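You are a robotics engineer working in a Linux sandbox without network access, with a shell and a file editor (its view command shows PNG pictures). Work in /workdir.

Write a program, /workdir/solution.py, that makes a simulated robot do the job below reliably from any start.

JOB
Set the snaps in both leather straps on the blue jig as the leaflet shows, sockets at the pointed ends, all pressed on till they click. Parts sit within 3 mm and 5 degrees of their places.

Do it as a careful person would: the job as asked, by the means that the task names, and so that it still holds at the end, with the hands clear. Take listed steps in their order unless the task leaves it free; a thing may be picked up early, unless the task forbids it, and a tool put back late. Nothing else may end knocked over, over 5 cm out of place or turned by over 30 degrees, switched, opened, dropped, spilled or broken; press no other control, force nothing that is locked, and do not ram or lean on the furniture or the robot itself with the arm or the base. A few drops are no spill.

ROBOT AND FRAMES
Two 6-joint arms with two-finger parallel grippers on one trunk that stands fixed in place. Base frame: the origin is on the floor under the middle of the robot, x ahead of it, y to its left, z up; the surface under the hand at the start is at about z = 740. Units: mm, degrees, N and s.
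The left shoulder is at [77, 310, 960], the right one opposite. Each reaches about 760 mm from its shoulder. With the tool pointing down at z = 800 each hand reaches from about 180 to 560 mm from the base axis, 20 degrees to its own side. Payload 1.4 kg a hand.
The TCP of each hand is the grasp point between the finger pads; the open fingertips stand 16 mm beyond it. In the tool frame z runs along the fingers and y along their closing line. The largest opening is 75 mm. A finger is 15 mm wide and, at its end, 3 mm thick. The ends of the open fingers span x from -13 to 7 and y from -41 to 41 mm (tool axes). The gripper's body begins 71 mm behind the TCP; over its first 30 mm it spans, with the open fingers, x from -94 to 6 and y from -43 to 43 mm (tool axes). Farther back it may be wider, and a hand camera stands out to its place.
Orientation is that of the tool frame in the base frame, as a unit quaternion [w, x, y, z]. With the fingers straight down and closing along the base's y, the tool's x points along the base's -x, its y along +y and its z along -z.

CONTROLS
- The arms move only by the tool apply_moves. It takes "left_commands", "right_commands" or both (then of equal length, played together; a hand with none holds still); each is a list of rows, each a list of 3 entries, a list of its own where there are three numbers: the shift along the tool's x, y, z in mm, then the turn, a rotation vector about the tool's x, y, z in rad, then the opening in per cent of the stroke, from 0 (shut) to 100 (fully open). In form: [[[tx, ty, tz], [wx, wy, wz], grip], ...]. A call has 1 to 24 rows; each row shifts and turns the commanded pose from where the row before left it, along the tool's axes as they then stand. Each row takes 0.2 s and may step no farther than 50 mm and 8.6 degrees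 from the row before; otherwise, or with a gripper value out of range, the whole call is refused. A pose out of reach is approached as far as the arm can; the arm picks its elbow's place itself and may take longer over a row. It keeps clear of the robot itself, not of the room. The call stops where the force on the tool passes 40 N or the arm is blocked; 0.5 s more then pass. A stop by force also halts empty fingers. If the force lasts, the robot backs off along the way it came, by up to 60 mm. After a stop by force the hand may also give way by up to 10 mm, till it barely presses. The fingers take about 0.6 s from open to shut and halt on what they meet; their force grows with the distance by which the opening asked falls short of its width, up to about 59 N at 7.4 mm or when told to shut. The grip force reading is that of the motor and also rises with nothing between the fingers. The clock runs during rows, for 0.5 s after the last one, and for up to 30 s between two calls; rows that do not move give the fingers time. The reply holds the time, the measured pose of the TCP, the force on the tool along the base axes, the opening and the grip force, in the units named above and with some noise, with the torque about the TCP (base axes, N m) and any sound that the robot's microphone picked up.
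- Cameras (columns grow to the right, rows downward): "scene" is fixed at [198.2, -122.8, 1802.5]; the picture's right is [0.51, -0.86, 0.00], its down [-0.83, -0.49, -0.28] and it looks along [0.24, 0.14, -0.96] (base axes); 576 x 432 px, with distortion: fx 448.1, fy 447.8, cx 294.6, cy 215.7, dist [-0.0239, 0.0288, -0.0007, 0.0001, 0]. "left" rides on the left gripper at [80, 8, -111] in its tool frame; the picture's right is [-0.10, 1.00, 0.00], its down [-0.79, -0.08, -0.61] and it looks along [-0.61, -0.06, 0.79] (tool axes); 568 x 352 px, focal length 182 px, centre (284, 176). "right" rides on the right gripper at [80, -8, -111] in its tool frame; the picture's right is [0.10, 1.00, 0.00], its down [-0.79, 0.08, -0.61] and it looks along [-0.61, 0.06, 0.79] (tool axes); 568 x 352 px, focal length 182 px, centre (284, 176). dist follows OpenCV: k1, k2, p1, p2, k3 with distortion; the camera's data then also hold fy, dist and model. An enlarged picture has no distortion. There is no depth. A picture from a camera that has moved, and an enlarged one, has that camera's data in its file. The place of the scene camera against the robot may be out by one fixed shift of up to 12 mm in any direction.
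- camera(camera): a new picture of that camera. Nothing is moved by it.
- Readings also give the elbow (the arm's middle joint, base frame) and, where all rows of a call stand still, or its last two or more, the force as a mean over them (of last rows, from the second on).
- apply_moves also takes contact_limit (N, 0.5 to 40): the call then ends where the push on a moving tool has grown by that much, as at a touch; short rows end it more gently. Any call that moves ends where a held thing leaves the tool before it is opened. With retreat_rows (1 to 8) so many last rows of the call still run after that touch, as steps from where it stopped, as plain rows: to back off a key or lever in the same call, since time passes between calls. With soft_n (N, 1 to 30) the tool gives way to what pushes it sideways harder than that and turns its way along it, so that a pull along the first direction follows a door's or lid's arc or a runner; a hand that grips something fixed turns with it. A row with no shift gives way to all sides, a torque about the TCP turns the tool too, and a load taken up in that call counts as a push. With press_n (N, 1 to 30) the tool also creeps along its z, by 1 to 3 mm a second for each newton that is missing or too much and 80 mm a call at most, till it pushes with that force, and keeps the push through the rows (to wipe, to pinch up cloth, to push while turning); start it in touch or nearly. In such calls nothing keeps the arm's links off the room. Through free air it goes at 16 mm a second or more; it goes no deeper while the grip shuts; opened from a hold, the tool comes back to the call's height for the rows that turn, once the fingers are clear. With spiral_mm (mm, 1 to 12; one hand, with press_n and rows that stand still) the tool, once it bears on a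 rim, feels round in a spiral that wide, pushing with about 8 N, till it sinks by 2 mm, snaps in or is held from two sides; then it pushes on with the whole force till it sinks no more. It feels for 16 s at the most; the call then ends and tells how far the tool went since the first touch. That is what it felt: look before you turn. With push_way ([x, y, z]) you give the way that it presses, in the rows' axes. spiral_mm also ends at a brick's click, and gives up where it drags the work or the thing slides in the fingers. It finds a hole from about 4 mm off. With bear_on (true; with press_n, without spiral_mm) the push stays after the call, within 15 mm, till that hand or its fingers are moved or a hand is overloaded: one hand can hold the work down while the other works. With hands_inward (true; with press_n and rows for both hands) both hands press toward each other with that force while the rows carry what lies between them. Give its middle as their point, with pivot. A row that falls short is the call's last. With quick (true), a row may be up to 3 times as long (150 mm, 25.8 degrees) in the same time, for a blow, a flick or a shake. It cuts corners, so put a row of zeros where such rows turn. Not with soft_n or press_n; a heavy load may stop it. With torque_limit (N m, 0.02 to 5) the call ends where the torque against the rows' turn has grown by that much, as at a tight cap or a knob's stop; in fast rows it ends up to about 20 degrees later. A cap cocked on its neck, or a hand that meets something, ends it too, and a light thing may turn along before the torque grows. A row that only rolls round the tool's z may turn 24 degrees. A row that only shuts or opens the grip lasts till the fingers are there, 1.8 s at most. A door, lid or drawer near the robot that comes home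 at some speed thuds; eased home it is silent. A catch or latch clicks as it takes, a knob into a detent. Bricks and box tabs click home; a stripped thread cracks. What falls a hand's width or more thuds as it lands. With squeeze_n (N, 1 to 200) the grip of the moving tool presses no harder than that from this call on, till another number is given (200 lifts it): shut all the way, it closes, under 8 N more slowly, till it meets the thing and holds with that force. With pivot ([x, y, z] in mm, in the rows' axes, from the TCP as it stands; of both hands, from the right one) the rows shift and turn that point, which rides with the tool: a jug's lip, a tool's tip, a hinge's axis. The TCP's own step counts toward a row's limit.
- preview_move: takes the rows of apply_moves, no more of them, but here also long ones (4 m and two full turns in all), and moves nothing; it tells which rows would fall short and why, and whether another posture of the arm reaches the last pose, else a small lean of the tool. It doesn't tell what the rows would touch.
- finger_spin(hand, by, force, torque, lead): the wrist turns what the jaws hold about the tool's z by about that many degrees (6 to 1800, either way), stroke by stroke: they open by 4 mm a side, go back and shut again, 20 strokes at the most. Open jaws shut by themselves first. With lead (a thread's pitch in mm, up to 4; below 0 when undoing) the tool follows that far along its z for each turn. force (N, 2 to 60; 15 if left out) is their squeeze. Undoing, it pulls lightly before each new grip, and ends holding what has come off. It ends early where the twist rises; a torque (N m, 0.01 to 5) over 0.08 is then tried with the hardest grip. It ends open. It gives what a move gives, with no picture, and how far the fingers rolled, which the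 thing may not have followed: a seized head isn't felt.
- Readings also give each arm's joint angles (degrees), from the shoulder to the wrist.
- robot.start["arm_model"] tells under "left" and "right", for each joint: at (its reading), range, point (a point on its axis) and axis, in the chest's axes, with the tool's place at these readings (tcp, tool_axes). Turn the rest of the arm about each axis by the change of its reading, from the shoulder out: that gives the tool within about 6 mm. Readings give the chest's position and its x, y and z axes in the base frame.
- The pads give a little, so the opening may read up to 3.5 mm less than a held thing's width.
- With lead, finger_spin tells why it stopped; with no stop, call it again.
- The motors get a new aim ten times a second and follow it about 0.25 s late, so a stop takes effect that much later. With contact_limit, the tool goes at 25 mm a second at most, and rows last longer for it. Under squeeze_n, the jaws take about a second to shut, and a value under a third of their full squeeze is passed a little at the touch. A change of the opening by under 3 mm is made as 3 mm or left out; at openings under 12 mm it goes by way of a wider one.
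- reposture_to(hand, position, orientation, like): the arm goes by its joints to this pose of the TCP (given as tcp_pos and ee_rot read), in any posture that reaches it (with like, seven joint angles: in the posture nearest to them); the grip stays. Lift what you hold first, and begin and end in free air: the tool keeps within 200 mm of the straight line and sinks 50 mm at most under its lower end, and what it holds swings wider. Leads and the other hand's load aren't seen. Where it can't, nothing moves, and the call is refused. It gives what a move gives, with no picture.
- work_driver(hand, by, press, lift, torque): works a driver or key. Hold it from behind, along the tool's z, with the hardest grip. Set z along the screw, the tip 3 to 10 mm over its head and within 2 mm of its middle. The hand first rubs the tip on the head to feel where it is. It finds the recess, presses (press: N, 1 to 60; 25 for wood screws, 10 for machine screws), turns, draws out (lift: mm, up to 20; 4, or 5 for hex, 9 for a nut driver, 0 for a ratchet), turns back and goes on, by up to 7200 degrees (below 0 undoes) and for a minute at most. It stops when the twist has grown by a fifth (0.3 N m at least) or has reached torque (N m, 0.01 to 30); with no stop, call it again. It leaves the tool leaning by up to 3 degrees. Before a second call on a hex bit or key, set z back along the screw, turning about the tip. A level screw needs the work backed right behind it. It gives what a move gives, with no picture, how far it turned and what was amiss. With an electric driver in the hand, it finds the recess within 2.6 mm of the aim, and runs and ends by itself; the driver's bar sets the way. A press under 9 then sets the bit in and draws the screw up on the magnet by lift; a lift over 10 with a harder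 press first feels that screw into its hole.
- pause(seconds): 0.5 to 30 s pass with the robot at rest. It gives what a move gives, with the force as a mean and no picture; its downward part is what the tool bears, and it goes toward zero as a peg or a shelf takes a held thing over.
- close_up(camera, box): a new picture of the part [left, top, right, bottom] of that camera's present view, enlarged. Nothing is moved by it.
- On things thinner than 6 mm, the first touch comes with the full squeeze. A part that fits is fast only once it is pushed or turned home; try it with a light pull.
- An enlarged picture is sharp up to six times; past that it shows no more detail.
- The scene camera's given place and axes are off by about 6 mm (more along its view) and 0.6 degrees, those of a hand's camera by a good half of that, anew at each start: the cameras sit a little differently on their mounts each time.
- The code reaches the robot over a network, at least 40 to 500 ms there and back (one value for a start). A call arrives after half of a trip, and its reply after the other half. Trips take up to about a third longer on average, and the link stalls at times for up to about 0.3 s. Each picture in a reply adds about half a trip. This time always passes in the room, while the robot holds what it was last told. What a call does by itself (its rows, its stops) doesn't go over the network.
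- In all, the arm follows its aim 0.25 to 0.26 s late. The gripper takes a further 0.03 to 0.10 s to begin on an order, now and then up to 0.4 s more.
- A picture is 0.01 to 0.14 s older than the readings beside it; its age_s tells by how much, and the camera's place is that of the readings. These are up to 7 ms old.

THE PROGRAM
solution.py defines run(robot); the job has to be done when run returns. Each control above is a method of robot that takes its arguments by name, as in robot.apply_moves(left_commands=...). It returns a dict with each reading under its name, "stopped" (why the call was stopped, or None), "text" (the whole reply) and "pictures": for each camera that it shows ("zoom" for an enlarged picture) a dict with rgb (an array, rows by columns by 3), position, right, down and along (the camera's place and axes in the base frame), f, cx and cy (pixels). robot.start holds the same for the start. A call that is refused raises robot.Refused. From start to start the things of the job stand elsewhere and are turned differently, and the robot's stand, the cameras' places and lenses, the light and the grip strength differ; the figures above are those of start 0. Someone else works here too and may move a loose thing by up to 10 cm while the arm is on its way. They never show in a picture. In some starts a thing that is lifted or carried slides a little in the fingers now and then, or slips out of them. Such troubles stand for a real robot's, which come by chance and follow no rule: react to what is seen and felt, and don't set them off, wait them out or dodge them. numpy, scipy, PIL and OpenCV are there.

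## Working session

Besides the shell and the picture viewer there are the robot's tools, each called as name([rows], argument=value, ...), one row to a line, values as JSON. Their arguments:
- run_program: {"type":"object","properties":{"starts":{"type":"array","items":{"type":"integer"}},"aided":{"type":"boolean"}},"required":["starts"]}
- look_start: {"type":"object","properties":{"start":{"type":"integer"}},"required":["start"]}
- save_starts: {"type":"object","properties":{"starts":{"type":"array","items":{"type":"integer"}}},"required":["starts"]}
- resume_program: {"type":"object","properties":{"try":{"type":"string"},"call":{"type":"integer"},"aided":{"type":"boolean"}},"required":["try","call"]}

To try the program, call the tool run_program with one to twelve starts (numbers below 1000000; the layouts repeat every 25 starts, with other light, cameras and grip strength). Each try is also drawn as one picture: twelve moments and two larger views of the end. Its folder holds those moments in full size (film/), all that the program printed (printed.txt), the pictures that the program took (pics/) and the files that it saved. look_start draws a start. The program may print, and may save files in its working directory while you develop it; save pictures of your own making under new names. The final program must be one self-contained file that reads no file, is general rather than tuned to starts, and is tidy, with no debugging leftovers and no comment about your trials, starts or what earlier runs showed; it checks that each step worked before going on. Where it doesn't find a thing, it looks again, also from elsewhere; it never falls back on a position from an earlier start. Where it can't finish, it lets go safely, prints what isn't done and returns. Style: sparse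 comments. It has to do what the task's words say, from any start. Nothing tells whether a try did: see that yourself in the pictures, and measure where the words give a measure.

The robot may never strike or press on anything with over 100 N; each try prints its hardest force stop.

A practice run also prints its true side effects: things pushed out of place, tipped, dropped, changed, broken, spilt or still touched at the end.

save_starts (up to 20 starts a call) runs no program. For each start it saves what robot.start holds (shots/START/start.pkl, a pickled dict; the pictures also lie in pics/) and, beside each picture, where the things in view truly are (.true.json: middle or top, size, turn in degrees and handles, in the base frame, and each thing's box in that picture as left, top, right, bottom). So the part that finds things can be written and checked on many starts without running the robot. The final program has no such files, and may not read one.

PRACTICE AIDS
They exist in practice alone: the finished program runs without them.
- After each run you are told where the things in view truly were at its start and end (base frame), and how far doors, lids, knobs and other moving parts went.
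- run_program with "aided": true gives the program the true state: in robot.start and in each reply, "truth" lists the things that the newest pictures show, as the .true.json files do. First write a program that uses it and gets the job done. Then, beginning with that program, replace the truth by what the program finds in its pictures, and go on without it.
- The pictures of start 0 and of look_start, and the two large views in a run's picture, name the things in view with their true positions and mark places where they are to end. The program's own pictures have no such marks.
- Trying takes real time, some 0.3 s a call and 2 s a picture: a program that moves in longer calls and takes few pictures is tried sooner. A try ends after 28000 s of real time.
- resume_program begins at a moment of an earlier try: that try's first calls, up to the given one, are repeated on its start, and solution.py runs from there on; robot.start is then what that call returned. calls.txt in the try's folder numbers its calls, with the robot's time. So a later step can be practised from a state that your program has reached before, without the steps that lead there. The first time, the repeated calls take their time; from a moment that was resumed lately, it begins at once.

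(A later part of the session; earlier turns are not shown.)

```bash
cd /workdir && cat src/f_scene.py src/g_job.py src/j_run.py
```

```text
# ---------------------------------------------------------------- what is where

class Scene:
    def __init__(self, robot):
        self.belief = Belief()
        self.arms = [Arm(robot, hand, self.belief) for hand in ('left', 'right')]
        self.jig, self.rack, self.boards, self.parts, self.straps = None, None, [], [], {}

    @property
    def landmarks(self):
        return list(self.belief.origin)

    @property
    def loose(self):
        return [*self.parts, *self.straps.values()]

    def obstacles(self, but=None):
        boxes = [(thing.pose, *block) for thing in self.landmarks if thing is not but for block in thing.shape.blocks]
        return boxes + [(self.rack, *block) for block in RACK if self.rack]

    def screens(self, thing, pose=None):
        """Bodies that may hide some of a thing's edges."""
        pose = pose or thing.pose
        return [(pose * other.local)(other.shape.corners) if other.base is thing else other.corners
                for other in self.loose if other is not thing and other.pose.p[2] + other.shape.corners[:, 2].max() > pose.p[2] + .5]

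    def fit(self, arm, picture, thing, start=None):
        doubt = self.belief.doubt(arm, thing)
        return fit_edges(picture, thing.shape.edges, thing.pose, doubt, self.screens(thing, start), start, 2 if start else 0)

    def search(self, arm, picture, thing, radius, count):
        """Fits of a flat thing wherever its colours show within radius of its expected place."""
        shape, expected = thing.shape, thing.pose
        reverse = flat((shape.outline[:, 0].min() + shape.outline[:, 0].max(), 0, 0), 180)
        for guess in islice(sweep(picture, shape, expected.p[2], expected.p, radius), count):
            doubt = self.belief.doubt(arm, Thing(shape, guess)) + Belief.RESTING + Belief.ADRIFT
            fits = [fit_edges(picture, shape.edges, start, doubt, self.screens(thing, start), slack=8)
                    for start in (guess, guess * reverse) if shape is not BOARD or abs(wrap(start.yaw - expected.yaw)) <= 90]
            yield max(fits, key=lambda fit: fit.share)

    def adopt(self, arm, picture, thing, fit):
        self.belief.learn(arm, thing, fit.pose, fit.doubt)
        picture.pose = arm.pose * arm.mount

    def register(self, arm, picture, thing, care):
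        """Fits a landmark: 'seek' also looks for it elsewhere, 'track' trusts that it is in place, 'aside' takes a clear fit only."""
        fit = self.fit(arm, picture, thing)
        if care == 'seek' and fit.share < .7:
            for found in self.search(arm, picture, thing, 130, 2):
                if found.share > max(fit.share + .1, .55):
                    way = thing.pose.twist_to(found.pose)
                    if way @ np.linalg.solve(self.belief.doubt(arm, thing), way) > 60:
                        self.belief.unsettle(thing)
                    fit = self.fit(arm, picture, thing, found.pose)
                    break
        if fit.share < (.7 if care == 'aside' else .45) and not (care == 'track' and fit.bulk > .65):
            return False
        self.adopt(arm, picture, thing, fit)
        return True

    def look(self, arm, needed=None, care='track'):
        """A wide picture, by which the arm finds its true pose against the landmarks in view; None if the needed one is not there."""
        self.belief.age(arm)
        picture = arm.picture()
        if needed and not self.register(arm, picture, needed, care):
            return None
        for rank, thing in enumerate(sorted(self.landmarks, key=lambda thing: norm(thing.pose.p - arm.pose.p))):
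            if thing is not needed and thing.shape.height > 5 and (rank == 0 or norm((thing.pose.p - arm.pose.p)[:2]) < 220):
                self.register(arm, picture, thing, 'seek' if rank == 0 and not needed else 'aside')
        return picture

    def discover(self, arm, picture, shape, around, radius, least=.7):
        """Landmarks of this shape that the picture shows and that are not yet known."""
        for found in self.search(arm, picture, Thing(shape, Pose(around)), radius, 3):
            if found.share > least and all(norm(found.pose.p - known.pose.p) > 105 for known in self.landmarks if known.shape is shape):
                thing = Thing(shape, flat((*found.pose.p[:2], around[2]), found.pose.yaw))
                self.belief.add_landmark(thing)
                self.adopt(arm, picture, thing, self.fit(arm, picture, thing, found.pose))
                yield thing

    def close_up(self, arm, X):
        return arm.picture(np.clip(norm(X - (arm.pose * arm.mount).p) / 36, 1.5, 6), X + 4 * UP)

    def match(self, picture, part, pose, reach):
        others = [other.corners for other in self.loose if other is not part and other.pose.p[2] > pose.p[2] + 5]
        return match_shape(picture, part.shape.edges(pose.inv(picture.pose.p)), pose, reach, others)

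    def spot(self, picture, part, reach=4., level=None):
        """Where a part's foot is, if it stands at this level; None if it is not near its expected place."""
        uv, score = self.match(picture, part, part.pose, reach)
        if score < .15:
            return None
        ray = picture.ray(uv)
        return picture.pose.p + ray * ((level or part.pose.p[2]) - picture.pose.p[2]) / ray[2]

    def update(self, picture, part, **options):
        """Brings a part's place up to date, on its base or in the fingers."""
        foot = self.spot(picture, part, **options)
        if foot is None:
            raise Setback(f'the {part.name} is not where it was')
        part.put(Pose(foot, part.pose.R), part.base)

    def fit_held(self, arm, picture, doubt):
        """The same for a held strap, with a doubt about the grasp point in the strap's axes."""
        strap = arm.load
        carry = carried(strap.pose.p - arm.pose([0, 0, 14])) @ block_diag(strap.pose.R, strap.pose.R)
        fit = fit_edges(picture, strap.shape.edges, strap.pose, carry @ doubt @ carry.T)
        if fit.share > .3:
            strap.put(fit.pose, arm)
        return fit.share > .3

    def stock(self, arm, board):
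        """How yellow a board's parts are, and which of them stands where on it."""
        picture = arm.picture(2., board.pose.p + PEDESTAL * UP)
        layouts = []
        for way in (1, -1):
            places = [(shape, board.pose * Pose((way * x, way * y, PEDESTAL)))
                      for x, top in zip((-75, -25, 25, 75), (SOCKET, STUD) * 2) for shape, y in ((CAP, -26), (top, 26))]
            score = sum(match_shape(picture, shape.edges(place.inv(picture.pose.p)), place, 1.5)[1] for shape, place in places)
            layouts.append((score, places))
        places = max(layouts, key=lambda layout: layout[0])[1]
        on_parts = picture.free > picture.without([place(shape.corners) for shape, place in places])
        level = np.log(picture.rgb[on_parts] + 8)
        return np.median(level[:, 1] - level[:, 2]), [Thing(shape, place, board) for shape, place in places]


# ---------------------------------------------------------------- getting about

CARRY = TABLE + 75


class Worker:
    def __init__(self, robot):
        self.scene = Scene(robot)
        self.arms, self.active = self.scene.arms, None

    def park(self, arm):
        arm.rise(CARRY + 20)
        arm.travel(Pose((250, 380 * arm.side, 880), attitude(20 * arm.side, 0)))

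    def take_up(self, arm):
        """Lets this arm work, with the other one out of its way."""
        if self.active not in (None, arm):
            self.park(self.active)
        self.active = arm

    def nearest(self, X):
        return min(self.arms, key=lambda arm: arm.distance(X))

    def fly(self, arm, goal):
        self.take_up(arm)
        arm.rise(CARRY)
        arm.travel(goal + max(CARRY - goal.p[2], 0) * UP)

    def overlook(self, arm, X, back=60., height=130., turn=0.):
        """Brings the hand to where its camera sees a point clear of the fingers."""
        toward = arm.outward(X)
        lean = 5 if turn else np.clip((arm.distance(X) - 440) / 6, 10, 35)
        self.fly(arm, Pose(X - heading(toward) * back + height * UP, attitude(toward + turn, lean)))

    def locate(self, arm, thing):
        """Looks for a landmark from one place after another."""
        for vantage in ((20, 130, 0), (30, 210, 0), (0, 170, 55), (0, 170, -55), (110, 240, 0)):
            self.overlook(arm, thing.pose.p, *vantage)
            picture = self.scene.look(arm, thing, 'seek')
            if picture:
                return picture
        raise Trouble(f'the {thing.name} is not found')

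    def hover(self, arm, thing, goal):
        """Brings the hand to a pose that depends on a landmark, and makes sure that this is still where it was."""
        care = 'seek'
        for _ in range(4):
            self.fly(arm, goal())
            picture = self.scene.look(arm, thing, care)
            if picture and norm((goal().p - arm.pose.p)[:2]) < 30:
                return picture
            if not picture:
                self.locate(arm, thing)
            if arm.room(goal()) < -25:
                break
            care = 'track'
        raise Setback(f'the {arm.hand} hand does not get to its place')

    def check(self, arm, thing):
        picture = self.scene.look(arm, thing)
        if not picture:
            raise Setback(f'the {thing.name} is not where it was')
        return picture

    def close_in(self, arm, thing, goal, mm, **options):
        """Settles on a pose that depends on a landmark till a new look agrees."""
        for _ in range(4):
            before = goal()
            settled, believed = arm.settle(before, mm, **options), arm.pose
            picture = self.check(arm, thing)
            if settled and norm((believed.inv * before).p - (arm.pose.inv * goal()).p) < .3 + np.min(mm) * .7:
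                return picture
        raise Setback(f'the {arm.hand} hand does not come to rest')

    def survey(self):
        scene = self.scene
        for arm in self.arms:
            self.park(arm)
        for arm in self.arms:
            for x, y in ((250, 340), (230, 260), (260, 200)):
                arm.travel(Pose((x, y * arm.side, 845), attitude(10 * arm.side, 0)))
                if arm.calibrate():
                    break
            else:
                raise Trouble(f'the {arm.hand} fingertips are not seen')
        for x, y, toward, lean in ((330, 230, -12, 28), (330, 350, 15, 25), (380, 90, -25, 22)):
            for arm in self.arms:
                self.take_up(arm)
                arm.grip = 20
                arm.travel(Pose((x, y * arm.side, 990), attitude(toward * arm.side, lean)))
                picture = scene.look(arm)
                scene.jig = scene.jig or next(scene.discover(arm, picture, JIG, vec(480, 0, TABLE + JIG.height), 400), None)
                scene.boards += scene.discover(arm, picture, BOARD, vec(480, 0, TABLE + BOARD.height), 520)
            if scene.jig and len(scene.boards) >= 2:
                break
        else:
            raise Trouble('the jig and the two boards with the parts are not all found')
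        stocks = []
        for board in sorted(scene.boards, key=lambda board: board.pose.p[1]):
            arm = self.nearest(board.pose.p)
            self.locate(arm, board)
            stocks.append(scene.stock(arm, board))
        for metal, (_, parts) in zip(('nickel', 'brass'), sorted(stocks, key=lambda stock: stock[0])):
            scene.parts += [Thing(part.shape, part.pose, part.base, metal) for part in parts]
        self.find_straps()

    def find_straps(self):
        scene, level = self.scene, TABLE + RAILS + LEATHER
        for y in (0, -110, 110, -220, 220):
            around = vec(660, y, level)
            arm = self.nearest(around)
            self.overlook(arm, around, 90, 170)
            picture = scene.look(arm)
            for metal, shape in STRAPS.items():
                if metal not in scene.straps and (metal == 'brass' or 'brass' in scene.straps):
                    near = (around, 220) if metal == 'brass' else (scene.straps['brass'].pose([0, 64, 0]), 30)
                    for strap in islice(scene.discover(arm, picture, shape, *near, least=.45), 1):
                        scene.straps[metal] = strap
            if len(scene.straps) == 2:
                scene.rack = scene.straps['brass'].pose
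                return
        raise Trouble('the straps are not found')


# ---------------------------------------------------------------- the job

class Job(Layer):
    def steps(self):
        """What the leaflet shows, in its order."""
        caps = [(metal, CAP, (x, y, -POCKET_DEPTH)) for metal, y in ROWS.items() for x in HOLES]
        straps = [(metal, STRAPS[metal], (0, y, STRAP_TOP)) for metal, y in ROWS.items()]
        tops = [(metal, SOCKET if x < 0 else STUD, (x, y, STRAP_TOP)) for metal, y in ROWS.items() for x in HOLES]
        return caps + straps + tops

    def do(self, metal, shape, seat):
        scene, seat = self.scene, vec(*seat)
        if shape is STRAPS[metal]:
            return self.set_strap(scene.straps[metal], Pose(seat))
        spare = [part for part in scene.parts if part.metal == metal and part.shape is shape and part.base is not scene.jig]
        self.set_part(min(spare, key=lambda part: norm(part.pose.p - scene.jig.pose(seat))), seat)
```

```bash
cd /workdir && cat src/h_parts.py src/i_straps.py
```

```text
# ---------------------------------------------------------------- caps, sockets and studs

# Opening before and after the grip, height of the fingertips over the part's foot, squeeze.
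Grip = namedtuple('Grip', 'wide shut height squeeze')
GRIPS = {CAP: Grip(24, 3.3, 5.7, 30), SOCKET: Grip(33, 16.5, 1.8, 200), STUD: Grip(26, 9.2, 3.2, 200)}
POST_HEIGHT = 6.6


def grip_pose(arm, shape, foot, lean):
    toward = arm.outward(foot)
    R = attitude(toward, lean)
    corner = foot + GRIPS[shape].height * UP - heading(toward) * np.clip(6.5 - lean / 7, 1.5, 5)
    return Pose(corner - R @ [6.5, 0, 16], R)


def place_pose(arm, foot):
    held = arm.load.local
    R = about(2, arm.outward(foot) - bearing(-held.R[0])) @ held.R.T
    return Pose(foot - R @ held.p, R)


def lean_for(arm, shape, *feet):
    """The least lean that leaves the arm room at all these places; infinite if it does not reach them."""
    for lean in range(10, 39, 2):
        if all(arm.room(grip_pose(arm, shape, foot + 12 * UP, lean)) > min(18, 62 - 1.5 * lean) for foot in feet):
            return lean
    return np.inf


class Setter(Worker):
    def fetch(self, part, seat):
        """Picks a part up, if possible with a hand that also reaches its seat."""
        for feet in ((part.pose.p, self.scene.jig.pose(seat)), (part.pose.p,)):
            arm = min(self.arms, key=lambda arm: (lean_for(arm, part.shape, *feet), arm.distance(feet[-1])))
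            if lean_for(arm, part.shape, *feet) < np.inf:
                return self.pick(arm, part, lean_for(arm, part.shape, *feet))
        raise Trouble(f'the {part.name} is out of reach')

    def pick(self, arm, part, lean):
        scene, grip, base = self.scene, GRIPS[part.shape], part.base
        print('pick', part.name, arm.hand, lean)
        goal = lambda height=0: grip_pose(arm, part.shape, part.pose.p, lean) + height * UP
        arm.grip = grip.wide
        self.hover(arm, base, lambda: goal(40))
        scene.update(scene.close_up(arm, part.pose.p), part, reach=5)
        arm.settle(goal(14), 2.5)
        self.check(arm, base)
        scene.update(scene.close_up(arm, part.pose.p), part)
        self.close_in(arm, base, goal, (1.4, 1.4, 1))
        print(' at', arm.pose.p - goal().p)
        arm.set_grip(0, squeeze_n=grip.squeeze)
        print(' shut', arm.opening)
        if abs(arm.opening - grip.shut) > 1.5:
            arm.set_grip(grip.wide)
            raise Setback(f'the {part.name} does not sit in the fingers')
        before = part.pose
        scene.look(arm, base)
        scene.update(scene.close_up(arm, part.pose.p), part)
        part.put(part.pose, arm)
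        arm.load = part
        print(' held', part.pose.p - before.p, part.local.p, arm.pose.p - goal().p)
        arm.shift(14 * UP, pace=.4)

    def release(self, arm, pose, base):
        part, arm.load = arm.load, None
        part.put(pose, base)
        arm.set_grip(arm.opening + 11)
        arm.shift(20 * UP)

    def put_by(self, arm, seat):
        """Stands the part on the table, where the hand that reaches its seat can take it."""
        scene, part, foot = self.scene, arm.load, self.scene.jig.pose(seat)
        other, points, obstacles = self.nearest(foot), skin(GRIPS[part.shape].wide), scene.obstacles()
        lean = lean_for(other, part.shape, foot)
        spots = sorted((vec(x, y, TABLE) for x in range(250, 561, 15) for y in range(-300, 301, 15)),
                       key=lambda spot: norm(spot - scene.jig.pose.p) + spot[0] / 2)
        for spot in spots if lean < np.inf else ():
            tools = (arm, place_pose(arm, spot)), (other, grip_pose(other, part.shape, spot, lean))
            if all(hand.room(tool) > 15 and clearance(tool(points), obstacles) > 18 for hand, tool in tools):
                print('relay at', spot)
                goal = place_pose(arm, spot)
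                self.hover(arm, None, lambda: goal + 45 * UP)
                scene.update(scene.close_up(arm, part.pose.p), part)
                self.close_in(arm, None, lambda: arm.over(goal, 7), 2.5)
                arm.dip(12)
                print(' on table', part.pose.p)
                self.release(arm, Pose((*part.pose.p[:2], TABLE)), None)
                return
        raise Trouble(f'the place for the {part.name} is out of reach')

    def land(self, arm, seat, mouth):
        """Lets the part down into a pocket or onto a post whose mouth lies so high over the seat; gives the seat as seen."""
        scene, jig, part = self.scene, self.scene.jig, arm.load
        goal = lambda height: place_pose(arm, jig.pose(seat) + (mouth + height) * UP)
        self.hover(arm, jig, lambda: goal(36))
        arm.settle(goal(17), 2.5)
        self.check(arm, jig)
        picture = scene.close_up(arm, part.pose.p - 8 * UP)
        before = part.local.p
        scene.update(picture, part)
        print(' in hand', part.local.p - before)
        if part.shape is not CAP:
            foot = scene.spot(picture, Thing(POST, jig.pose * Pose(seat)), 2.5)
            if foot is None:
                raise Setback(f'the post for the {part.name} is not seen')
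            print(' post', jig.pose.inv(foot) - seat)
            seat = seat + np.clip(jig.pose.inv(foot) - seat, -1, 1)
        self.close_in(arm, jig, lambda: arm.over(goal(0), 5.5), .45, slack=2)
        print(' over', jig.pose.inv(part.pose.p) - seat)
        arm.dip(jig.pose.inv(part.pose.p)[2] - seat[2] + (3 if part.shape is CAP else -1.5))
        print(' down', jig.pose.inv(part.pose.p) - seat)
        return seat

    def height_over(self, arm, seat):
        self.check(arm, self.scene.jig)
        self.scene.update(self.scene.close_up(arm, arm.load.pose.p), arm.load)
        off = self.scene.jig.pose.inv(arm.load.pose.p) - seat
        print(' SEEN', arm.load.name, arm.hand, about(2, -arm.outward(arm.pose.p)) @ self.scene.jig.pose.R @ off)
        return off[2]

    def seat_cap(self, arm, seat):
        scene, cap = self.scene, arm.load
        self.land(arm, seat, POCKET_DEPTH - .6)
        if self.height_over(arm, seat) > 2.6:
            raise Setback(f'the {cap.name} has missed its pocket')
        self.release(arm, scene.jig.pose * Pose(seat), scene.jig)
        self.check(arm, scene.jig)
        scene.update(scene.close_up(arm, cap.pose.p), cap)
        print(' lies', cap.local.p - seat)
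        if norm(cap.local.p - seat) > 1.6:
            raise Setback(f'the {cap.name} does not lie in its pocket')

    def seat_top(self, arm, seat):
        scene, top = self.scene, arm.load
        seat = self.land(arm, seat, POST_HEIGHT - 1)
        foot = scene.jig.pose(seat)
        rest, outward = arm.joints_for(arm.pose + (foot - top.pose.p)), heading(arm.outward(foot))
        # Past the first push the post holds the part, and a push along the fingers spares the wrist.
        slant = np.clip(arm.pose.R[:, 2] @ outward - .17, 0, .27)
        for force in (3, 7, 11, 14, 17, 20, 22, 24, 26, 28):
            pushed = arm.push(rest, force * (outward * slant * (force > 11) - UP))
            clicked, astray = arm.clicked, force > 10 and top.pose.p[2] - foot[2] > 5 - .22 * force
            print('  press', force, pushed, clicked, top.pose.p - foot)
            if clicked or astray or not pushed:
                break
        arm.relax()
        if not (clicked or arm.clicked):
            height = self.height_over(arm, seat)
            if height > 3.5:
                scene.update(scene.close_up(arm, top.pose.p), top, level=foot[2] + POST_HEIGHT)
                arm.shift(14 * UP)
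            else:
                self.release(arm, Pose(foot), scene.jig)
            raise Setback(f'the {top.name} has not clicked')
        self.height_over(arm, seat)
        self.release(arm, Pose(foot), scene.jig)

    def set_part(self, part, seat):
        for _ in range(10):
            try:
                if part.base not in self.arms:
                    self.fetch(part, seat)
                arm = part.base
                if arm.room(place_pose(arm, self.scene.jig.pose(seat))) < 2:
                    self.put_by(arm, seat)
                else:
                    return (self.seat_cap if part.shape is CAP else self.seat_top)(arm, seat)
            except Setback as setback:
                print('SETBACK', setback)
                reason = setback
                if part.base in self.arms and part.base.opening < 1.2:
                    raise Trouble(reason)
        raise Trouble(reason)


# ---------------------------------------------------------------- the straps

PINCH_OPENING, EDGE_OPENING = 24., 44.
# A way to hold a strap: the tool's pose in the strap's frame, and how the strap is tipped when it is set down.
Hold = namedtuple('Hold', 'arm tool opening tilt')


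def pinch(along, flip, lean, cant):
    """In a strap's frame, on its rails: the open hand with one finger under the near edge and one above."""
    R = attitude(flip, lean, cant * np.cos(np.radians(flip)))
    up = R[:, 1] * np.sign(R[2, 1])
    lowest = min((R @ [x, 0, 16])[2] for x in (-5, 7)) - up[2] * (PINCH_OPENING / 2 + 3)
    p = vec(along - (R @ [0, 0, 10])[0], 0, 3 - RAILS - LEATHER - lowest)
    p[1] = ((vec(along, -16, -LEATHER) - p) @ up + PINCH_OPENING / 2 - 2) / up[1]
    return Pose(p, R)


def edge_grip(along, flip, lean):
    """In a strap's frame, on the table: the fingertips on either side of it."""
    R = attitude(flip, lean)
    return Pose(vec(along, 0, -LEATHER) - R @ [6 * np.sign(lean), 0, 16], R)


def ranked(plans):
    return [plan for _, plan in sorted(plans, key=lambda plan: -plan[0])]


class Layer(Setter):
    def pinches(self, strap):
        obstacles, points, plans = self.scene.obstacles(strap), skin(PINCH_OPENING), []
        for along, flip, lean, cant in product((-95, -40, -20, 0, 20, 35, 88), (0, 180), range(-20, 31, 10), (45, 50, 55)):
            tool = pinch(along, flip, lean, cant)
            for arm in self.arms:
                room = arm.linkage.room(strap.pose * tool)
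                if room > 5:
                    merit = min(room / 3, clearance((strap.pose * tool)(points), obstacles), 7) - abs(along) / 100 - abs(lean) / 50
                    plans.append((merit, Hold(arm, tool, PINCH_OPENING, cant - 90)))
        return ranked(plans)

    def edge_holds(self, place, tilts=(0, -4, 4, -8, 8)):
        """Holds by the edges in which a hand reaches a place, best first."""
        plans = []
        for along, flip, lean, tilt in product((-64, -20, 0, 15, 64), (0, 180), range(-20, 36, 5), tilts):
            tool = edge_grip(along, flip, lean)
            for arm in self.arms:
                room = arm.linkage.room(place * Pose(15 * UP, about(0, tilt)) * tool)
                if room > 5:
                    merit = min(room, 18) / 3 - abs(along + 10 * np.cos(np.radians(flip))) / 30 - abs(lean - 8) / 12 - abs(tilt) / 4
                    plans.append((merit, Hold(arm, tool, EDGE_OPENING, tilt)))
        return ranked(plans)

    def possible(self, hold, place, obstacles, room=12, gap=15):
        tool = place * hold.tool
        return min(hold.arm.linkage.room(tool + lift * UP) for lift in (0, 50)) > room and clearance(tool(skin(hold.opening)), obstacles) > gap

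    def stopover(self, strap, firsts, seconds):
        """One of the first holds and a free place on the table to which it brings the strap for one of the second."""
        obstacles, body = self.scene.obstacles(strap), vec(*product(np.linspace(-125, 108, 16), (-16, 16), [0]))
        places = [flat((x, y, TABLE + LEATHER), yaw) for x, y, yaw in product(range(240, 481, 20), range(-280, 281, 35), range(0, 360, 15))]
        places = [place for place in places if place(body)[:, 0].min() > 215 and clearance(place(body), obstacles) > 28]
        for first, second in product(firsts[:40:4], seconds[:24:4]):
            holds = first._replace(tool=first.tool + RAILS * UP * (first.opening == PINCH_OPENING)), second
            for place in ranked((min(hold.arm.linkage.room(place * hold.tool + 25 * UP) for hold in holds), place) for place in places)[:30]:
                if all(self.possible(hold, place, obstacles) for hold in holds):
                    return first, place
        raise Trouble(f'there is no way to bring the {strap.name} to the jig')

    def take_from_rails(self, strap, hold):
        scene, arm = self.scene, hold.arm
        arm.grip = PINCH_OPENING
        back = vec(0, -np.cos(np.radians(hold.tilt)), -np.sin(np.radians(hold.tilt)))
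        goal = lambda standoff=0: strap.pose * (hold.tool + back * standoff)
        self.hover(arm, strap, lambda: goal(40) + 35 * UP)
        for standoff in (32, 16):
            self.close_in(arm, strap, lambda: goal(standoff), 2, deg=2)
        self.close_in(arm, strap, goal, 1.5, deg=2)
        print('pinch at', arm.pose.p - goal().p, np.degrees(goal().twist_to(arm.pose)[3:]))
        level, arm.grip = strap.pose, 0
        arm.send([arm.aim + k * (8 * UP - 2 * level.R[:, 1]) for k in (.3, .6, 1, 1.3, 1.6)], squeeze_n=200)
        arm.set_grip(0)
        arm.rise(arm.pose.p[2] + 30)
        print('pinched', arm.opening)
        if not 1.2 < arm.opening < 6:
            arm.set_grip(PINCH_OPENING)
            raise Setback(f'the {strap.name} is not between the fingers')
        edge = hold.tool.p + back * ((vec(0, -16, -LEATHER / 2) - hold.tool.p) @ back)
        scene.belief.forget(strap)
        strap.put(arm.pose * hold.tool.inv * Pose((0, *edge[1:]), about(0, hold.tilt)) * Pose((0, 16, LEATHER / 2)), arm)
        arm.load = strap

    def take_by_edges(self, strap, hold):
        scene, arm = self.scene, hold.arm
        arm.grip = EDGE_OPENING
        goal = lambda: strap.pose * hold.tool
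        self.hover(arm, strap, lambda: goal() + 70 * UP)
        self.close_in(arm, strap, lambda: goal() + 25 * UP, 3, deg=1.5)
        self.close_in(arm, strap, lambda: arm.over(goal(), 6), 1.5, deg=.8, slack=2)
        arm.dip(10)
        self.check(arm, strap)
        print('edge at', arm.pose.p - goal().p, np.degrees(goal().twist_to(arm.pose)[3:]))
        arm.set_grip(0, squeeze_n=200)
        if abs(arm.opening - 30.5) > 3:
            arm.set_grip(EDGE_OPENING)
            raise Setback(f'the {strap.name} is not between the fingers')
        scene.look(arm, strap)
        scene.belief.forget(strap)
        strap.put(strap.pose, arm)
        arm.load, before = strap, strap.local
        arm.rise(arm.pose.p[2] + 40)
        seen = scene.fit_held(arm, arm.picture(), spread((1, 1, .7), (1.5, 1.5, 1)))
        print('edge grip', arm.opening, seen, (before.inv * strap.local).p, np.degrees(unspin((before.inv * strap.local).R)))

    def let_go(self, arm, place):
        strap, arm.load = arm.load, None
        strap.put(place)
        self.scene.belief.add_landmark(strap)

    def put_on_table(self, hold, place):
        arm, strap = hold.arm, hold.arm.load
        pinched, far = hold.opening == PINCH_OPENING, Pose((0, 16, -LEATHER))
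        goal = place * far * Pose(R=about(0, hold.tilt)) * far.inv * strap.local.inv
        arm.rise(CARRY + 15)
        self.hover(arm, None, lambda: goal + 55 * UP)
        arm.settle(arm.over(goal, 12), 4, deg=(4, 1.5, 3))
        arm.dip(20)
        print('on table', arm.pose.p - goal.p)
        self.let_go(arm, place)
        arm.set_grip(16 if pinched else EDGE_OPENING)
        away = -place.R[:, 1] * pinched
        arm.send([arm.aim + (away * d + h * UP) for d, h in ((8, 6), (16, 11), (24, 16), (32, 22), (40, 32), (45, 60))])

    def lay(self, hold, seat):
        scene, jig, arm, strap = self.scene, self.scene.jig, hold.arm, hold.arm.load
        goal = lambda height: jig.pose * seat * Pose((POST_HEIGHT + LEATHER + height) * UP, about(0, hold.tilt)) * strap.local.inv
        def refit(picture):
            before = strap.local
            seen = scene.fit_held(arm, picture, spread((1, .5, .5), (.7, 1, .5)))
            off = (jig.pose * seat).inv * strap.pose
            print('   held', seen, (before.inv * strap.local).p, np.degrees(unspin((before.inv * strap.local).R)), 'off', off.p, np.degrees(unspin(off.R)))
        refit(self.hover(arm, jig, lambda: goal(45)))
        refit(self.close_in(arm, jig, lambda: goal(18), 2, deg=(2, .8, .8)))
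        refit(self.close_in(arm, jig, lambda: arm.over(goal(-1), 6.5), .55, deg=(2, .6, .25), slack=2))
        arm.settle(arm.over(goal(-1), 6.5), .55, deg=(2, .6, .25), slack=2)
        arm.dip((strap.pose.p - (goal(-4) * strap.local).p)[2])
        arm.shift(-8 * UP, free=False, pace=.4)
        refit(self.check(arm, jig))
        if (jig.pose * seat).inv(strap.pose([[-85, 0, 0], [85, 0, 0]]))[:, 2].max() > 8:
            raise Setback(f'the {strap.name} has missed its posts')
        self.let_go(arm, jig.pose * seat)
        arm.set_grip(40)
        arm.shift(25 * UP)

    def lies_on(self, strap, seat):
        """Looks whether a strap is on its posts; if so, it counts as a part of the jig from then on."""
        scene, arm = self.scene, self.active
        self.locate(arm, strap)
        off = (scene.jig.pose * seat).inv * strap.pose
        print('LIES', off.p, np.degrees(unspin(off.R)))
        if abs(off([[-85, 0, 0], [85, 0, 0]]) - [[-85, 0, 0], [85, 0, 0]]).max() > 2.5:
            return False
        scene.belief.forget(strap)
        strap.put(scene.jig.pose * seat, scene.jig)
        return True

    def set_strap(self, strap, seat):
        scene, hold, place = self.scene, None, None
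        for _ in range(10):
            try:
                if strap.base is None:
                    obstacles, layings = scene.obstacles(strap), self.edge_holds(scene.jig.pose * seat)
                    if norm(strap.pose.p - scene.rack([0, 32, 0])) < 90 and strap.pose.p[2] > TABLE + RAILS:
                        hold, place = self.stopover(strap, self.pinches(strap), layings)
                        print('plan', hold.arm.hand, hold.tilt, place.p, place.yaw)
                        self.take_from_rails(strap, hold)
                    else:
                        hold, place = next((hold for hold in layings if self.possible(hold, strap.pose, obstacles, 6, 3)), None), None
                        if not hold:
                            holds = [hold for hold in self.edge_holds(strap.pose, [0]) if self.possible(hold, strap.pose, obstacles, 6, 3)]
                            hold, place = self.stopover(strap, holds, layings)
                        print('plan edges', hold.arm.hand, hold.tilt, hold.tool.p, place and place.p)
                        self.take_by_edges(strap, hold)
                if place:
                    self.put_on_table(hold, place)
                    self.locate(hold.arm, strap)
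                else:
                    self.lay(hold, seat)
                    if self.lies_on(strap, seat):
                        return
            except Setback as setback:
                print('SETBACK', setback)
                if strap.base and strap.base.opening < 1.2:
                    raise Trouble(setback)
        raise Trouble(f'the {strap.name} does not get onto its posts')
```

```bash
cd /workdir && cat dev/hooks.py dev/t.py dev/lib.py mont.py; ls runs | tail -20; ls runs/019_start9 | head -30
```

```text
# dev hooks
import builtins, os, pickle, time
np.set_printoptions(precision=2, suppress=True, linewidth=200)
_logf = open('log.txt', 'w'); os.makedirs('dbg', exist_ok=True)
DBG = dict(n=0, call=0, clock=0, views=[], moves=[], shots=[])
def print(*a, **k):
    builtins.print(f"[{DBG['call']}]", *a, file=_logf, flush=True)
class Spy:
    def __init__(s, r): s.r = r; s.start = r.start; s.Refused = r.Refused
    def __getattr__(s, name):
        def f(**k):
            r = getattr(s.r, name)(**k); DBG['call'] += 1; DBG['clock'] = r.get('clock', DBG['clock'])
            if r.get('truth'): DBG['truth'] = r['truth']
            odd = [l for l in r['text'].split('\n') if l and not l.startswith(('left_', 'right_', 'chest', 'clock', 'stops so far')) and 'joints allow' not in l]
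            if odd and not r.get('pictures'): print('  >>', name, odd)
            return r
        return f
def _overlay(pic, uv, name, crop=None):
    k = 2 if crop else 1.5
    im = cv2.resize((255 * (np.clip(pic.rgb[..., ::-1], 0, 255) / 255.) ** .7).astype(np.uint8), None, fx=k, fy=k, interpolation=cv2.INTER_CUBIC)
    for u in uv:
        if abs(u).max() < 3000: cv2.circle(im, tuple(int(round(((x + .5) * k - .5) * 16)) for x in u), 10, (0, 0, 255) if crop else (0, 255, 0), -1, cv2.LINE_AA, 4)
    if crop and len(uv):
        c = np.clip((uv.mean(0) * k).astype(int), 190, np.array(im.shape[1::-1]) - 190); im = im[c[1] - 190:c[1] + 190, c[0] - 190:c[0] + 190].copy()
    cv2.putText(im, name, (3, 12), 0, .45, (0, 255, 255), 1)
    cv2.imwrite(f"dbg/{DBG['call']:04d}_{DBG['n'] % 100:02d}_{name.split()[0]}.jpg", im); DBG['n'] += 1
_match = Scene.match
def match(self, picture, part, pose, reach, *a, **k):
    uv, score = _match(self, picture, part, pose, reach, *a, **k)
    pts = picture.project(pose, part.shape.edges(pose.inv(picture.pose.p)))[1]
    d = (uv - picture.pixel(pose.p)) if uv is not None else np.zeros(2)
    _overlay(picture, pts + d, f"{part.shape.name} {DBG['call']} {score:.2f} {d / picture.scale(pose.p)}", True)
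    DBG['shots'].append(dict(call=DBG['call'], name=part.name, held=isinstance(part.base, Arm), pose=(pose.p, pose.R), cam=(picture.pose.p, picture.pose.R), f=picture.f, c=picture.centre, uv=uv, score=score))
    return uv, score
Scene.match = match
_register = Scene.register
def register(self, arm, picture, thing, care):
    before = arm.pose.inv * thing.pose; DBG['fits'] = []
    ok = _register(self, arm, picture, thing, care)
    after = arm.pose.inv * thing.pose
    d = (thing.pose * before.inv).twist_to(thing.pose * after.inv)
    if care != 'aside' or ok: print('   reg', arm.hand[0], thing.name, care, ok, ' '.join('%.2f/%.2f' % f for f in DBG['fits']), np.r_[d[:3], np.degrees(d[3:])])
    if ok: DBG['views'].append(dict(call=DBG['call'], hand=arm.hand, thing=thing.name, read=(arm.read.p, arm.read.R), aim=(arm.aim.p, arm.aim.R), rel=(after.p, after.R), pose=(thing.pose.p, thing.pose.R), mount=(arm.mount.p, arm.mount.R), w=arm.opening, care=care))
    if care != 'aside' and not ok: _overlay(picture, picture.project(thing.pose, thing.shape.edges)[1], f"FAIL{thing.name} {DBG['call']}")
    return ok
Scene.register = register
_send = Arm.send
def send(self, aims, **o):
    ok = _send(self, aims, **o)
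    DBG['moves'].append(dict(call=DBG['call'], hand=self.hand, read=(self.read.p, self.read.R), aim=(self.aim.p, self.aim.R), q=self.angles, w=self.opening, ok=ok))
    return ok
Arm.send = send
_nudge = Arm.nudge
def nudge(self, turn, **o):
    q = self.angles; _nudge(self, turn, **o)
    DBG.setdefault('nudges', []).append((DBG['call'], self.hand, q, turn, self.angles - q, o))
Arm.nudge = nudge
_settle = Arm.settle
def settle(self, goal, mm, *a, **k):
    c = DBG['call']; ok = _settle(self, goal, mm, *a, **k)
    print('   settle', mm, ok, DBG['call'] - c, self.pose(self.tip) - goal(self.tip), 'room %.0f' % self.room(goal))
    return ok
Arm.settle = settle
def dump(extra=None):
    pickle.dump(dict(DBG, extra=extra), open('log.pkl', 'wb'))
_fit = fit_edges
def fit_edges(*a, **k):
    r = _fit(*a, **k); DBG.setdefault('fits', []).append((r.share, r.bulk)); return r
_fit_held = Scene.fit_held
def fit_held(self, arm, picture, doubt):
    ok = _fit_held(self, arm, picture, doubt); s = arm.load
    DBG['views'].append(dict(call=DBG['call'], hand=arm.hand, thing=s.name, held=True, rel=(s.local.p, s.local.R), mount=(arm.mount.p, arm.mount.R), w=arm.opening, care='held'))
    _overlay(picture, picture.project(s.pose, s.shape.edges)[1], f"held {DBG['call']} %.2f/%.2f" % DBG['fits'][-1])
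    return ok
Scene.fit_held = fit_held
def _named():
    d = {k: v for k, v in globals().items() if isinstance(v, (Slab, Turned)) or isinstance(v, type) and v.__module__ == Pose.__module__}
    d.update({'strap ' + k: v for k, v in STRAPS.items()}); return d
def checkpoint(job, label=''):
    names = {id(v): k for k, v in _named().items()}
    class P(pickle.Pickler):
        def persistent_id(s, o): return 'robot' if isinstance(o, Spy) else names.get(id(o))
    P(open(f"ck_{DBG['call']}.pkl", 'wb')).dump((job, DBG['call'])); print('CHECKPOINT', label, DBG['clock'])
def restore(path, robot):
    d = dict(_named(), robot=Spy(robot))
    class U(pickle.Unpickler):
        def persistent_load(s, k): return d[k]
    job, DBG['call'] = U(open(path, 'rb')).load(); return job
def finish(job, first=0):
    import traceback
    try:
        if first is None:
            job.survey(); first = 0
            print([(t.name, t.pose.p, round(t.pose.yaw, 1)) for t in job.scene.landmarks]); checkpoint(job, 'step 0')
        for i, step in list(enumerate(job.steps()))[first:]:
            print('====', i, step[0], step[1].name, step[2], DBG['clock'])
            job.do(*step); checkpoint(job, f'step {i + 1}')
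        job.park(job.active); builtins.print('ALL DONE')
    except Exception:
        print(traceback.format_exc()); builtins.print('FAILED', DBG['call'], traceback.format_exc().split('\n')[-2])
    finally:
        dump()
def run(robot):
    finish(Job(Spy(robot)), None)
import sys,pickle,glob,json,time; sys.path.insert(0,'/workdir')
from mont import mont
for _f in sorted(glob.glob('/workdir/src/*.py')): exec(compile(open(_f).read(),_f,'exec'))
np.set_printoptions(precision=2,suppress=True,linewidth=200)
def overlay(pic,items,scale=2,gamma=.7):
    im=cv2.resize((255*(np.clip(pic.rgb[...,::-1],0,255)/255.)**gamma).astype(np.uint8),None,fx=scale,fy=scale,interpolation=cv2.INTER_CUBIC)
    for uv,col in items:
        for u in np.atleast_2d(uv):
            if abs(u).max()<3000: cv2.circle(im,tuple(int(round(((x+.5)*scale-.5)*16)) for x in u),12,col,-1,cv2.LINE_AA,4)
    return im
def reading(S,h):
    w,x,y,z=S[h+'_ee_rot']; return Pose(S[h+'_tcp_pos'],Rotation.from_quat([x,y,z,w]).as_matrix())
_PF={}
def picfile(run,call):
    if run not in _PF:
        calls=[int(l.split()[0]) for l in open(run+'/calls.txt') if l.split() and l.split()[-1] in ('camera','close_up')]
        files=sorted([f for f in glob.glob(run+'/pics/*.png') if int(f.split('/')[-1].split('_')[0])>0],key=lambda f:int(f.split('/')[-1].split('_')[0]))
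        _PF[run]=dict(zip(calls[::-1],files[::-1]))
    return _PF[run][call]
def loadpic(run,call,pose,screens=()):
    f=picfile(run,call)
    c=json.load(open(f[:-4]+'.json')); c['rgb']=cv2.imread(f)[...,::-1].copy(); return Picture(c,pose,screens)
def plot(series,name='tmp/a.png',W=1700,H=190):
    ims=[]
    for title,curves in series:
        im=np.full((H,W,3),255,np.uint8); X=np.concatenate([c[0] for c in curves]); Y=np.concatenate([c[1] for c in curves])
        x0,x1,y0,y1=X.min(),X.max(),min(Y.min(),0),max(Y.max(),0); f=lambda x,y:(int(40+(x-x0)/(x1-x0+1e-9)*(W-50)),int(H-10-(y-y0)/(y1-y0+1e-9)*(H-20)))
        cv2.line(im,f(x0,0),f(x1,0),(160,160,160))
        for y in (y0,y1): cv2.putText(im,'%.2f'%y,(0,f(x0,y)[1]+4),0,.38,(0,0,0))
        for x in np.linspace(x0,x1,11): cv2.putText(im,'%.0f'%x,(f(x,0)[0]-8,H-1),0,.35,(0,0,0))
        for (x,y,*st),col in zip(curves,((200,0,0),(0,0,220),(0,150,0),(150,0,150))):
            P=[f(a,b) for a,b in zip(x,y)]
            if not st: cv2.polylines(im,[np.array(P,np.int32)],False,col,1,cv2.LINE_AA)
            for p in P: cv2.circle(im,p,2,col,-1)
        cv2.putText(im,title,(60,14),0,.45,(0,0,0)); ims.append(im)
    cv2.imwrite(name,np.vstack(ims))
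def residuals(pic,pose,edges,screens=(),scale=3,gamma=.7,reach=3):
    X,uv,ac,st=pic.project(pose,edges); k=sample(pic.without(screens),uv,0)>0; uv,ac,st=uv[k],ac[k],st[k]
    gap,cl=nearest_edges(pic,uv,ac,st,reach); ok=(abs(gap)<.8)&(cl>.4)
    im=overlay(pic,[(uv[ok],(0,255,0)),(uv[~ok&(cl>.4)],(0,0,255)),(uv[cl<=.4],(255,0,255))],scale,gamma)
    for u,g,a,c in zip(uv,gap,ac,cl):
        if c>.4: cv2.line(im,tuple(((u+.5)*scale-.5).round().astype(int).tolist()),tuple(((u+g*a*3+.5)*scale-.5).round().astype(int).tolist()),(0,255,255),1)
    return im
import sys, cv2, numpy as np
def mont(files, out, cols=2, scale=1.0, label=True):
    ims=[cv2.imread(f) if isinstance(f,str) else f for f in files]
    ims=[cv2.resize(i,None,fx=scale,fy=scale,interpolation=cv2.INTER_AREA if scale<1 else cv2.INTER_CUBIC) for i in ims]
    h=max(i.shape[0] for i in ims); w=max(i.shape[1] for i in ims)
    rows=(len(ims)+cols-1)//cols
    M=np.zeros((rows*h,cols*w,3),np.uint8)
    for k,i in enumerate(ims):
        r,c=divmod(k,cols); M[r*h:r*h+i.shape[0],c*w:c*w+i.shape[1]]=i
        if label and isinstance(files[k],str): cv2.putText(M,files[k].split('/')[-1][:-4],(c*w+3,r*h+12),0,0.4,(0,255,255),1)
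    cv2.imwrite(out,M)
if __name__=='__main__':
    mont(sys.argv[4:],sys.argv[1],int(sys.argv[2]),float(sys.argv[3]))
010_start9
011_start2
011_start9
012_start2
012_start9
013_start2
013_start9
014_start9
015_start2
015_start5
015_start9
016_start9
017_start2
017_start5
017_start9
018_start9
019_start0
019_start2
019_start3
019_start9
calls.txt
ck_125.pkl
ck_158.pkl
ck_202.pkl
ck_33.pkl
ck_95.pkl
dbg
film
film.png
log.pkl
log.txt
pics
printed.txt
solution.py
```

```bash
cd /workdir && grep -v "reg " runs/019_start9/log.txt | head -150
```

```text
[33] [('jig', array([509.49,  42.99, 755.77]), np.float64(-91.6)), ('board', array([ 561.16, -270.73,  750.  ]), np.float64(-71.2)), ('board', array([548.61, 344.75, 750.01]), np.float64(64.1)), ('brown strap', array([623.64,  59.74, 757.43]), np.float64(-96.2)), ('black strap', array([687.5 ,  52.23, 757.59]), np.float64(-96.4))]
[33] CHECKPOINT step 0 43.0
[33] ==== 0 brass cap (-85, 24, -3.6) 43.0
[33] pick brass cap left 10
[39]    settle 2.5 True 2 [0.29 0.95 0.33] room 43
[44]    settle (1.4, 1.4, 1) True 3 [-0.55  0.29 -0.12] room 45
[45]  at [-0.54  0.31 -0.41]
[46]  shut 3.1
[48]  held [ 0.12  0.34 -0.  ] [ 1.87 -0.04 22.22] [-0.52 -0.07 -0.37]
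[54]    settle 2.5 True 2 [-0.47  0.99 -0.1 ] room 16
[56]  in hand [ 0.    0.01 -0.  ]
[68]    settle 0.45 False 12 [-1.16  0.18  0.88] room 18
[72]    settle 0.45 True 3 [-0.6   0.22  0.06] room 19
[85]    settle 0.45 False 12 [ 0.75 -0.56  1.09] room 19
[87]    settle 0.45 True 1 [-0.92  0.06 -0.09] room 19
[88]  over [0.81 1.24 8.47]
[89]  down [-0.6  -1.13  0.81]
[91]  SEEN brass cap left [-1.38 -0.25  1.28]
[95]  lies [ 0.21 -0.37  0.  ]
[95] CHECKPOINT step 1 120.0
[95] ==== 1 brass cap (-43, 24, -3.6) 120.0
[95] pick brass cap left 14
[101]    settle 2.5 True 2 [-0.76  0.43 -0.27] room 46
[104]    settle (1.4, 1.4, 1) True 1 [ 0.6  -0.77  0.46] room 48
[105]  at [ 0.81 -0.11  0.63]
[106]  shut 3.4
[108]  held [ 0.12 -0.05  0.  ] [ 4.07  0.06 23.48] [0.57 0.08 0.98]
[113]    settle 2.5 True 1 [0.13 2.15 0.2 ] room 16
[115]  in hand [-0.02 -0.04  0.  ]
[117]    settle 0.45 True 2 [-0.51 -0.07  0.42] room 19
[118]  over [0.81 1.59 9.27]
[119]  down [-0.56 -0.69  0.41]
[121]  SEEN brass cap left [-0.8   0.07  0.64]
[125]  lies [-0.18 -0.15 -0.  ]
[125] CHECKPOINT step 2 151.7
[125] ==== 2 brass cap (43, 24, -3.6) 151.7
[125] pick brass cap left 24
[132]    settle 2.5 True 3 [-0.08  0.5   1.11] room 60
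[137]    settle (1.4, 1.4, 1) True 3 [-0.09  0.12  0.18] room 62
[138]  at [-0.08 -0.63  0.14]
[139]  shut 3.4
[141]  held [ 0.03 -0.62 -0.  ] [ 5.76  0.   22.64] [-0.19 -0.08  0.08]
[146]    settle 2.5 True 1 [ 0.01 -0.98  1.59] room 24
[148]  in hand [ 0.04  0.03 -0.02]
[149]    settle 0.45 True 1 [-0.42  0.59 -1.32] room 25
[150]    settle 0.45 True 0 [-0.09  0.28 -0.37] room 25
[151]  over [0.99 2.03 8.63]
[152]  down [-0.38  0.51  2.26]
[154]  SEEN brass cap left [-0.62  0.19  0.9 ]
[158]  lies [ 0.06  0.35 -0.  ]
[158] CHECKPOINT step 3 186.9
[158] ==== 3 brass cap (85, 24, -3.6) 186.9
[158] pick brass cap left 28
[163]    settle 2.5 True 1 [-0.2   1.    0.45] room 63
[168]    settle (1.4, 1.4, 1) True 3 [-0.2  -0.15  0.84] room 65
[169]  at [-0.17  0.09  0.74]
[170]  shut 3.4
[172]  held [ 0.12 -0.01  0.  ] [ 7.11  0.06 22.96] [-0.08  0.12  0.77]
[180]    settle 2.5 True 4 [-0.39 -0.09 -1.03] room 17
[182]  in hand [-0.01  0.    0.  ]
[194]    settle 0.45 True 12 [-0.47  0.06 -0.7 ] room 19
[195]  over [0.75 1.22 7.68]
[196]  down [-0.19 -1.16  1.04]
[198]  SEEN brass cap left [-1.1  -0.01  0.82]
[202]  lies [0.02 0.04 0.  ]
[202] CHECKPOINT step 4 241.0
[202] ==== 4 nickel cap (-85, -30, -3.6) 241.0
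[202] pick nickel cap right 32
[209]    settle 2.5 True 2 [ 1.07 -0.17  1.39] room 61
[212]    settle (1.4, 1.4, 1) True 1 [ 0.22  0.37 -0.16] room 59
[213]  at [ 1.13  0.39 -0.6 ]
[214]  shut 3.4
[216]  held [-0.45  0.12  0.  ] [ 8.57  0.09 20.38] [ 1.74  0.44 -0.82]
[222]    settle 2.5 True 2 [ 1.01 -0.39  0.34] room 17
[224]  in hand [-0.05  0.02  0.03]
[233]    settle 0.45 True 9 [-0.13 -0.38 -1.28] room 19
[246]    settle 0.45 False 12 [-0.75 -1.56 -1.28] room 20
[259]    settle 0.45 False 12 [-1.27  0.81  0.9 ] room 20
[265]    settle 0.45 True 5 [ 0.07  0.16 -0.17] room 20
[266] SETBACK the right hand does not come to rest
[271]    settle 2.5 True 2 [0.75 0.69 2.15] room 17
[273]  in hand [-0.45 -0.11  0.27]
[285]    settle 0.45 False 12 [-1.34 -2.77 -1.54] room 20
[291]    settle 0.45 True 5 [-0.19 -0.48 -0.05] room 21
[293]    settle 0.45 True 1 [-0.34 -0.44  0.06] room 20
[294]  over [-1.14  0.98  8.36]
[295]  down [-0.66  0.02  6.08]
[297]  SEEN nickel cap right [0.75 0.12 6.87]
[297] SETBACK the nickel cap has missed its pocket
[306]    settle 2.5 True 6 [-0.76 -0.45 -0.81] room 17
[308]  in hand [-0.08  0.02  0.05]
[315]    settle 0.45 True 7 [ 0.18 -0.02  0.6 ] room 20
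[316]  over [-1.5   1.14  9.13]
[317]  down [-2.05  1.76  6.07]
[319]  SEEN nickel cap right [2.32 0.22 5.51]
[319] SETBACK the nickel cap has missed its pocket
[324]    settle 2.5 True 2 [-0.97  0.85  0.2 ] room 18
[326]  in hand [-0.23  0.02  0.14]
[329]    settle 0.45 True 3 [-0.44 -0.24 -0.2 ] room 21
[330]    settle 0.45 True 0 [-0.47 -0.56 -1.08] room 21
[331]  over [-0.76  0.84  7.27]
[332]  down [0.66 0.69 4.59]
[334]  SEEN nickel cap right [ 0.09 -0.73  5.92]
[334] SETBACK the nickel cap has missed its pocket
[340]    settle 2.5 True 3 [-1.37 -0.2   0.54] room 19
[342]  in hand [-0.3  -0.02  0.18]
[349]    settle 0.45 True 7 [ 0.07 -0.26 -0.81] room 21
[352]    settle 0.45 True 2 [-0.03 -0.25  0.28] room 21
[354]    settle 0.45 True 1 [0.16 0.27 1.76] room 21
[355]  over [-1.71  1.17  9.66]
[356]  down [-2.15 -0.95  4.46]
[358]  SEEN nickel cap right [0.85 0.46 5.  ]
[358] SETBACK the nickel cap has missed its pocket
[362]    settle 2.5 True 1 [ 0.27  0.53 -0.95] room 18
[364]  in hand [-0.07 -0.04  0.04]
[371]    settle 0.45 True 7 [-0.35 -0.87 -1.64] room 20
[384]    settle 0.45 False 12 [-0.41  0.64  0.25] room 20
[397]    settle 0.45 True 12 [0.68 0.53 1.22] room 20
[398]  over [-1.81  2.03  9.82]
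[399]  down [-1.62  0.97  5.42]
[401]  SEEN nickel cap right [1.83 0.04 5.58]
[401] SETBACK the nickel cap has missed its pocket
[406]    settle 2.5 True 2 [-0.31 -1.62 -1.24] room 19
[408]  in hand [-0.87  0.19  0.51]
[410]    settle 0.45 True 2 [0.26 0.19 0.67] room 22
[411]    settle 0.45 True 0 [-0.1  -0.84 -0.44] room 21
[412]  over [-0.46  1.17  7.91]
[413]  down [1.28 0.73 4.54]
[415]  SEEN nickel cap right [-0.97 -0.52  4.8 ]
[415] SETBACK the nickel cap has missed its pocket
[423]    settle 2.5 True 5 [-0.59 -0.09  2.02] room 19
[425]  in hand [-0.87 -0.    0.51]
[434]    settle 0.45 True 9 [-0.31 -0.22 -0.41] room 22
[447]    settle 0.45 False 12 [0.7  0.49 0.16] room 22
[460]    settle 0.45 False 12 [-2.36 -0.43 -1.04] room 22
[465]    settle 0.45 True 4 [-0.48 -0.52 -1.38] room 21
[466] SETBACK the right hand does not come to rest
[470]    settle 2.5 True 1 [-0.67 -0.81 -1.2 ] room 20
[472]  in hand [ 0.99  0.28 -0.59]
[477]    settle 0.45 True 5 [-0.11 -0.36 -1.03] room 21
[490]    settle 0.45 False 12 [ 0.24  0.98 -0.65] room 20
[494]    settle 0.45 True 3 [ 0.05 -0.06 -0.07] room 20
[495]  over [-1.63  1.07  8.29]
[496]  down [-2.78  0.53  7.23]
[498]  SEEN nickel cap right [2.47 0.83 7.04]
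[498] SETBACK the nickel cap has missed its pocket
[506]    settle 2.5 True 5 [0.37 1.61 1.71] room 19
[508]  in hand [-0.05 -0.01  0.03]
[513]    settle 0.45 True 5 [-0.27 -0.05 -0.74] room 21
[516]    settle 0.45 True 2 [ 0.18 -0.17 -0.19] room 21
```

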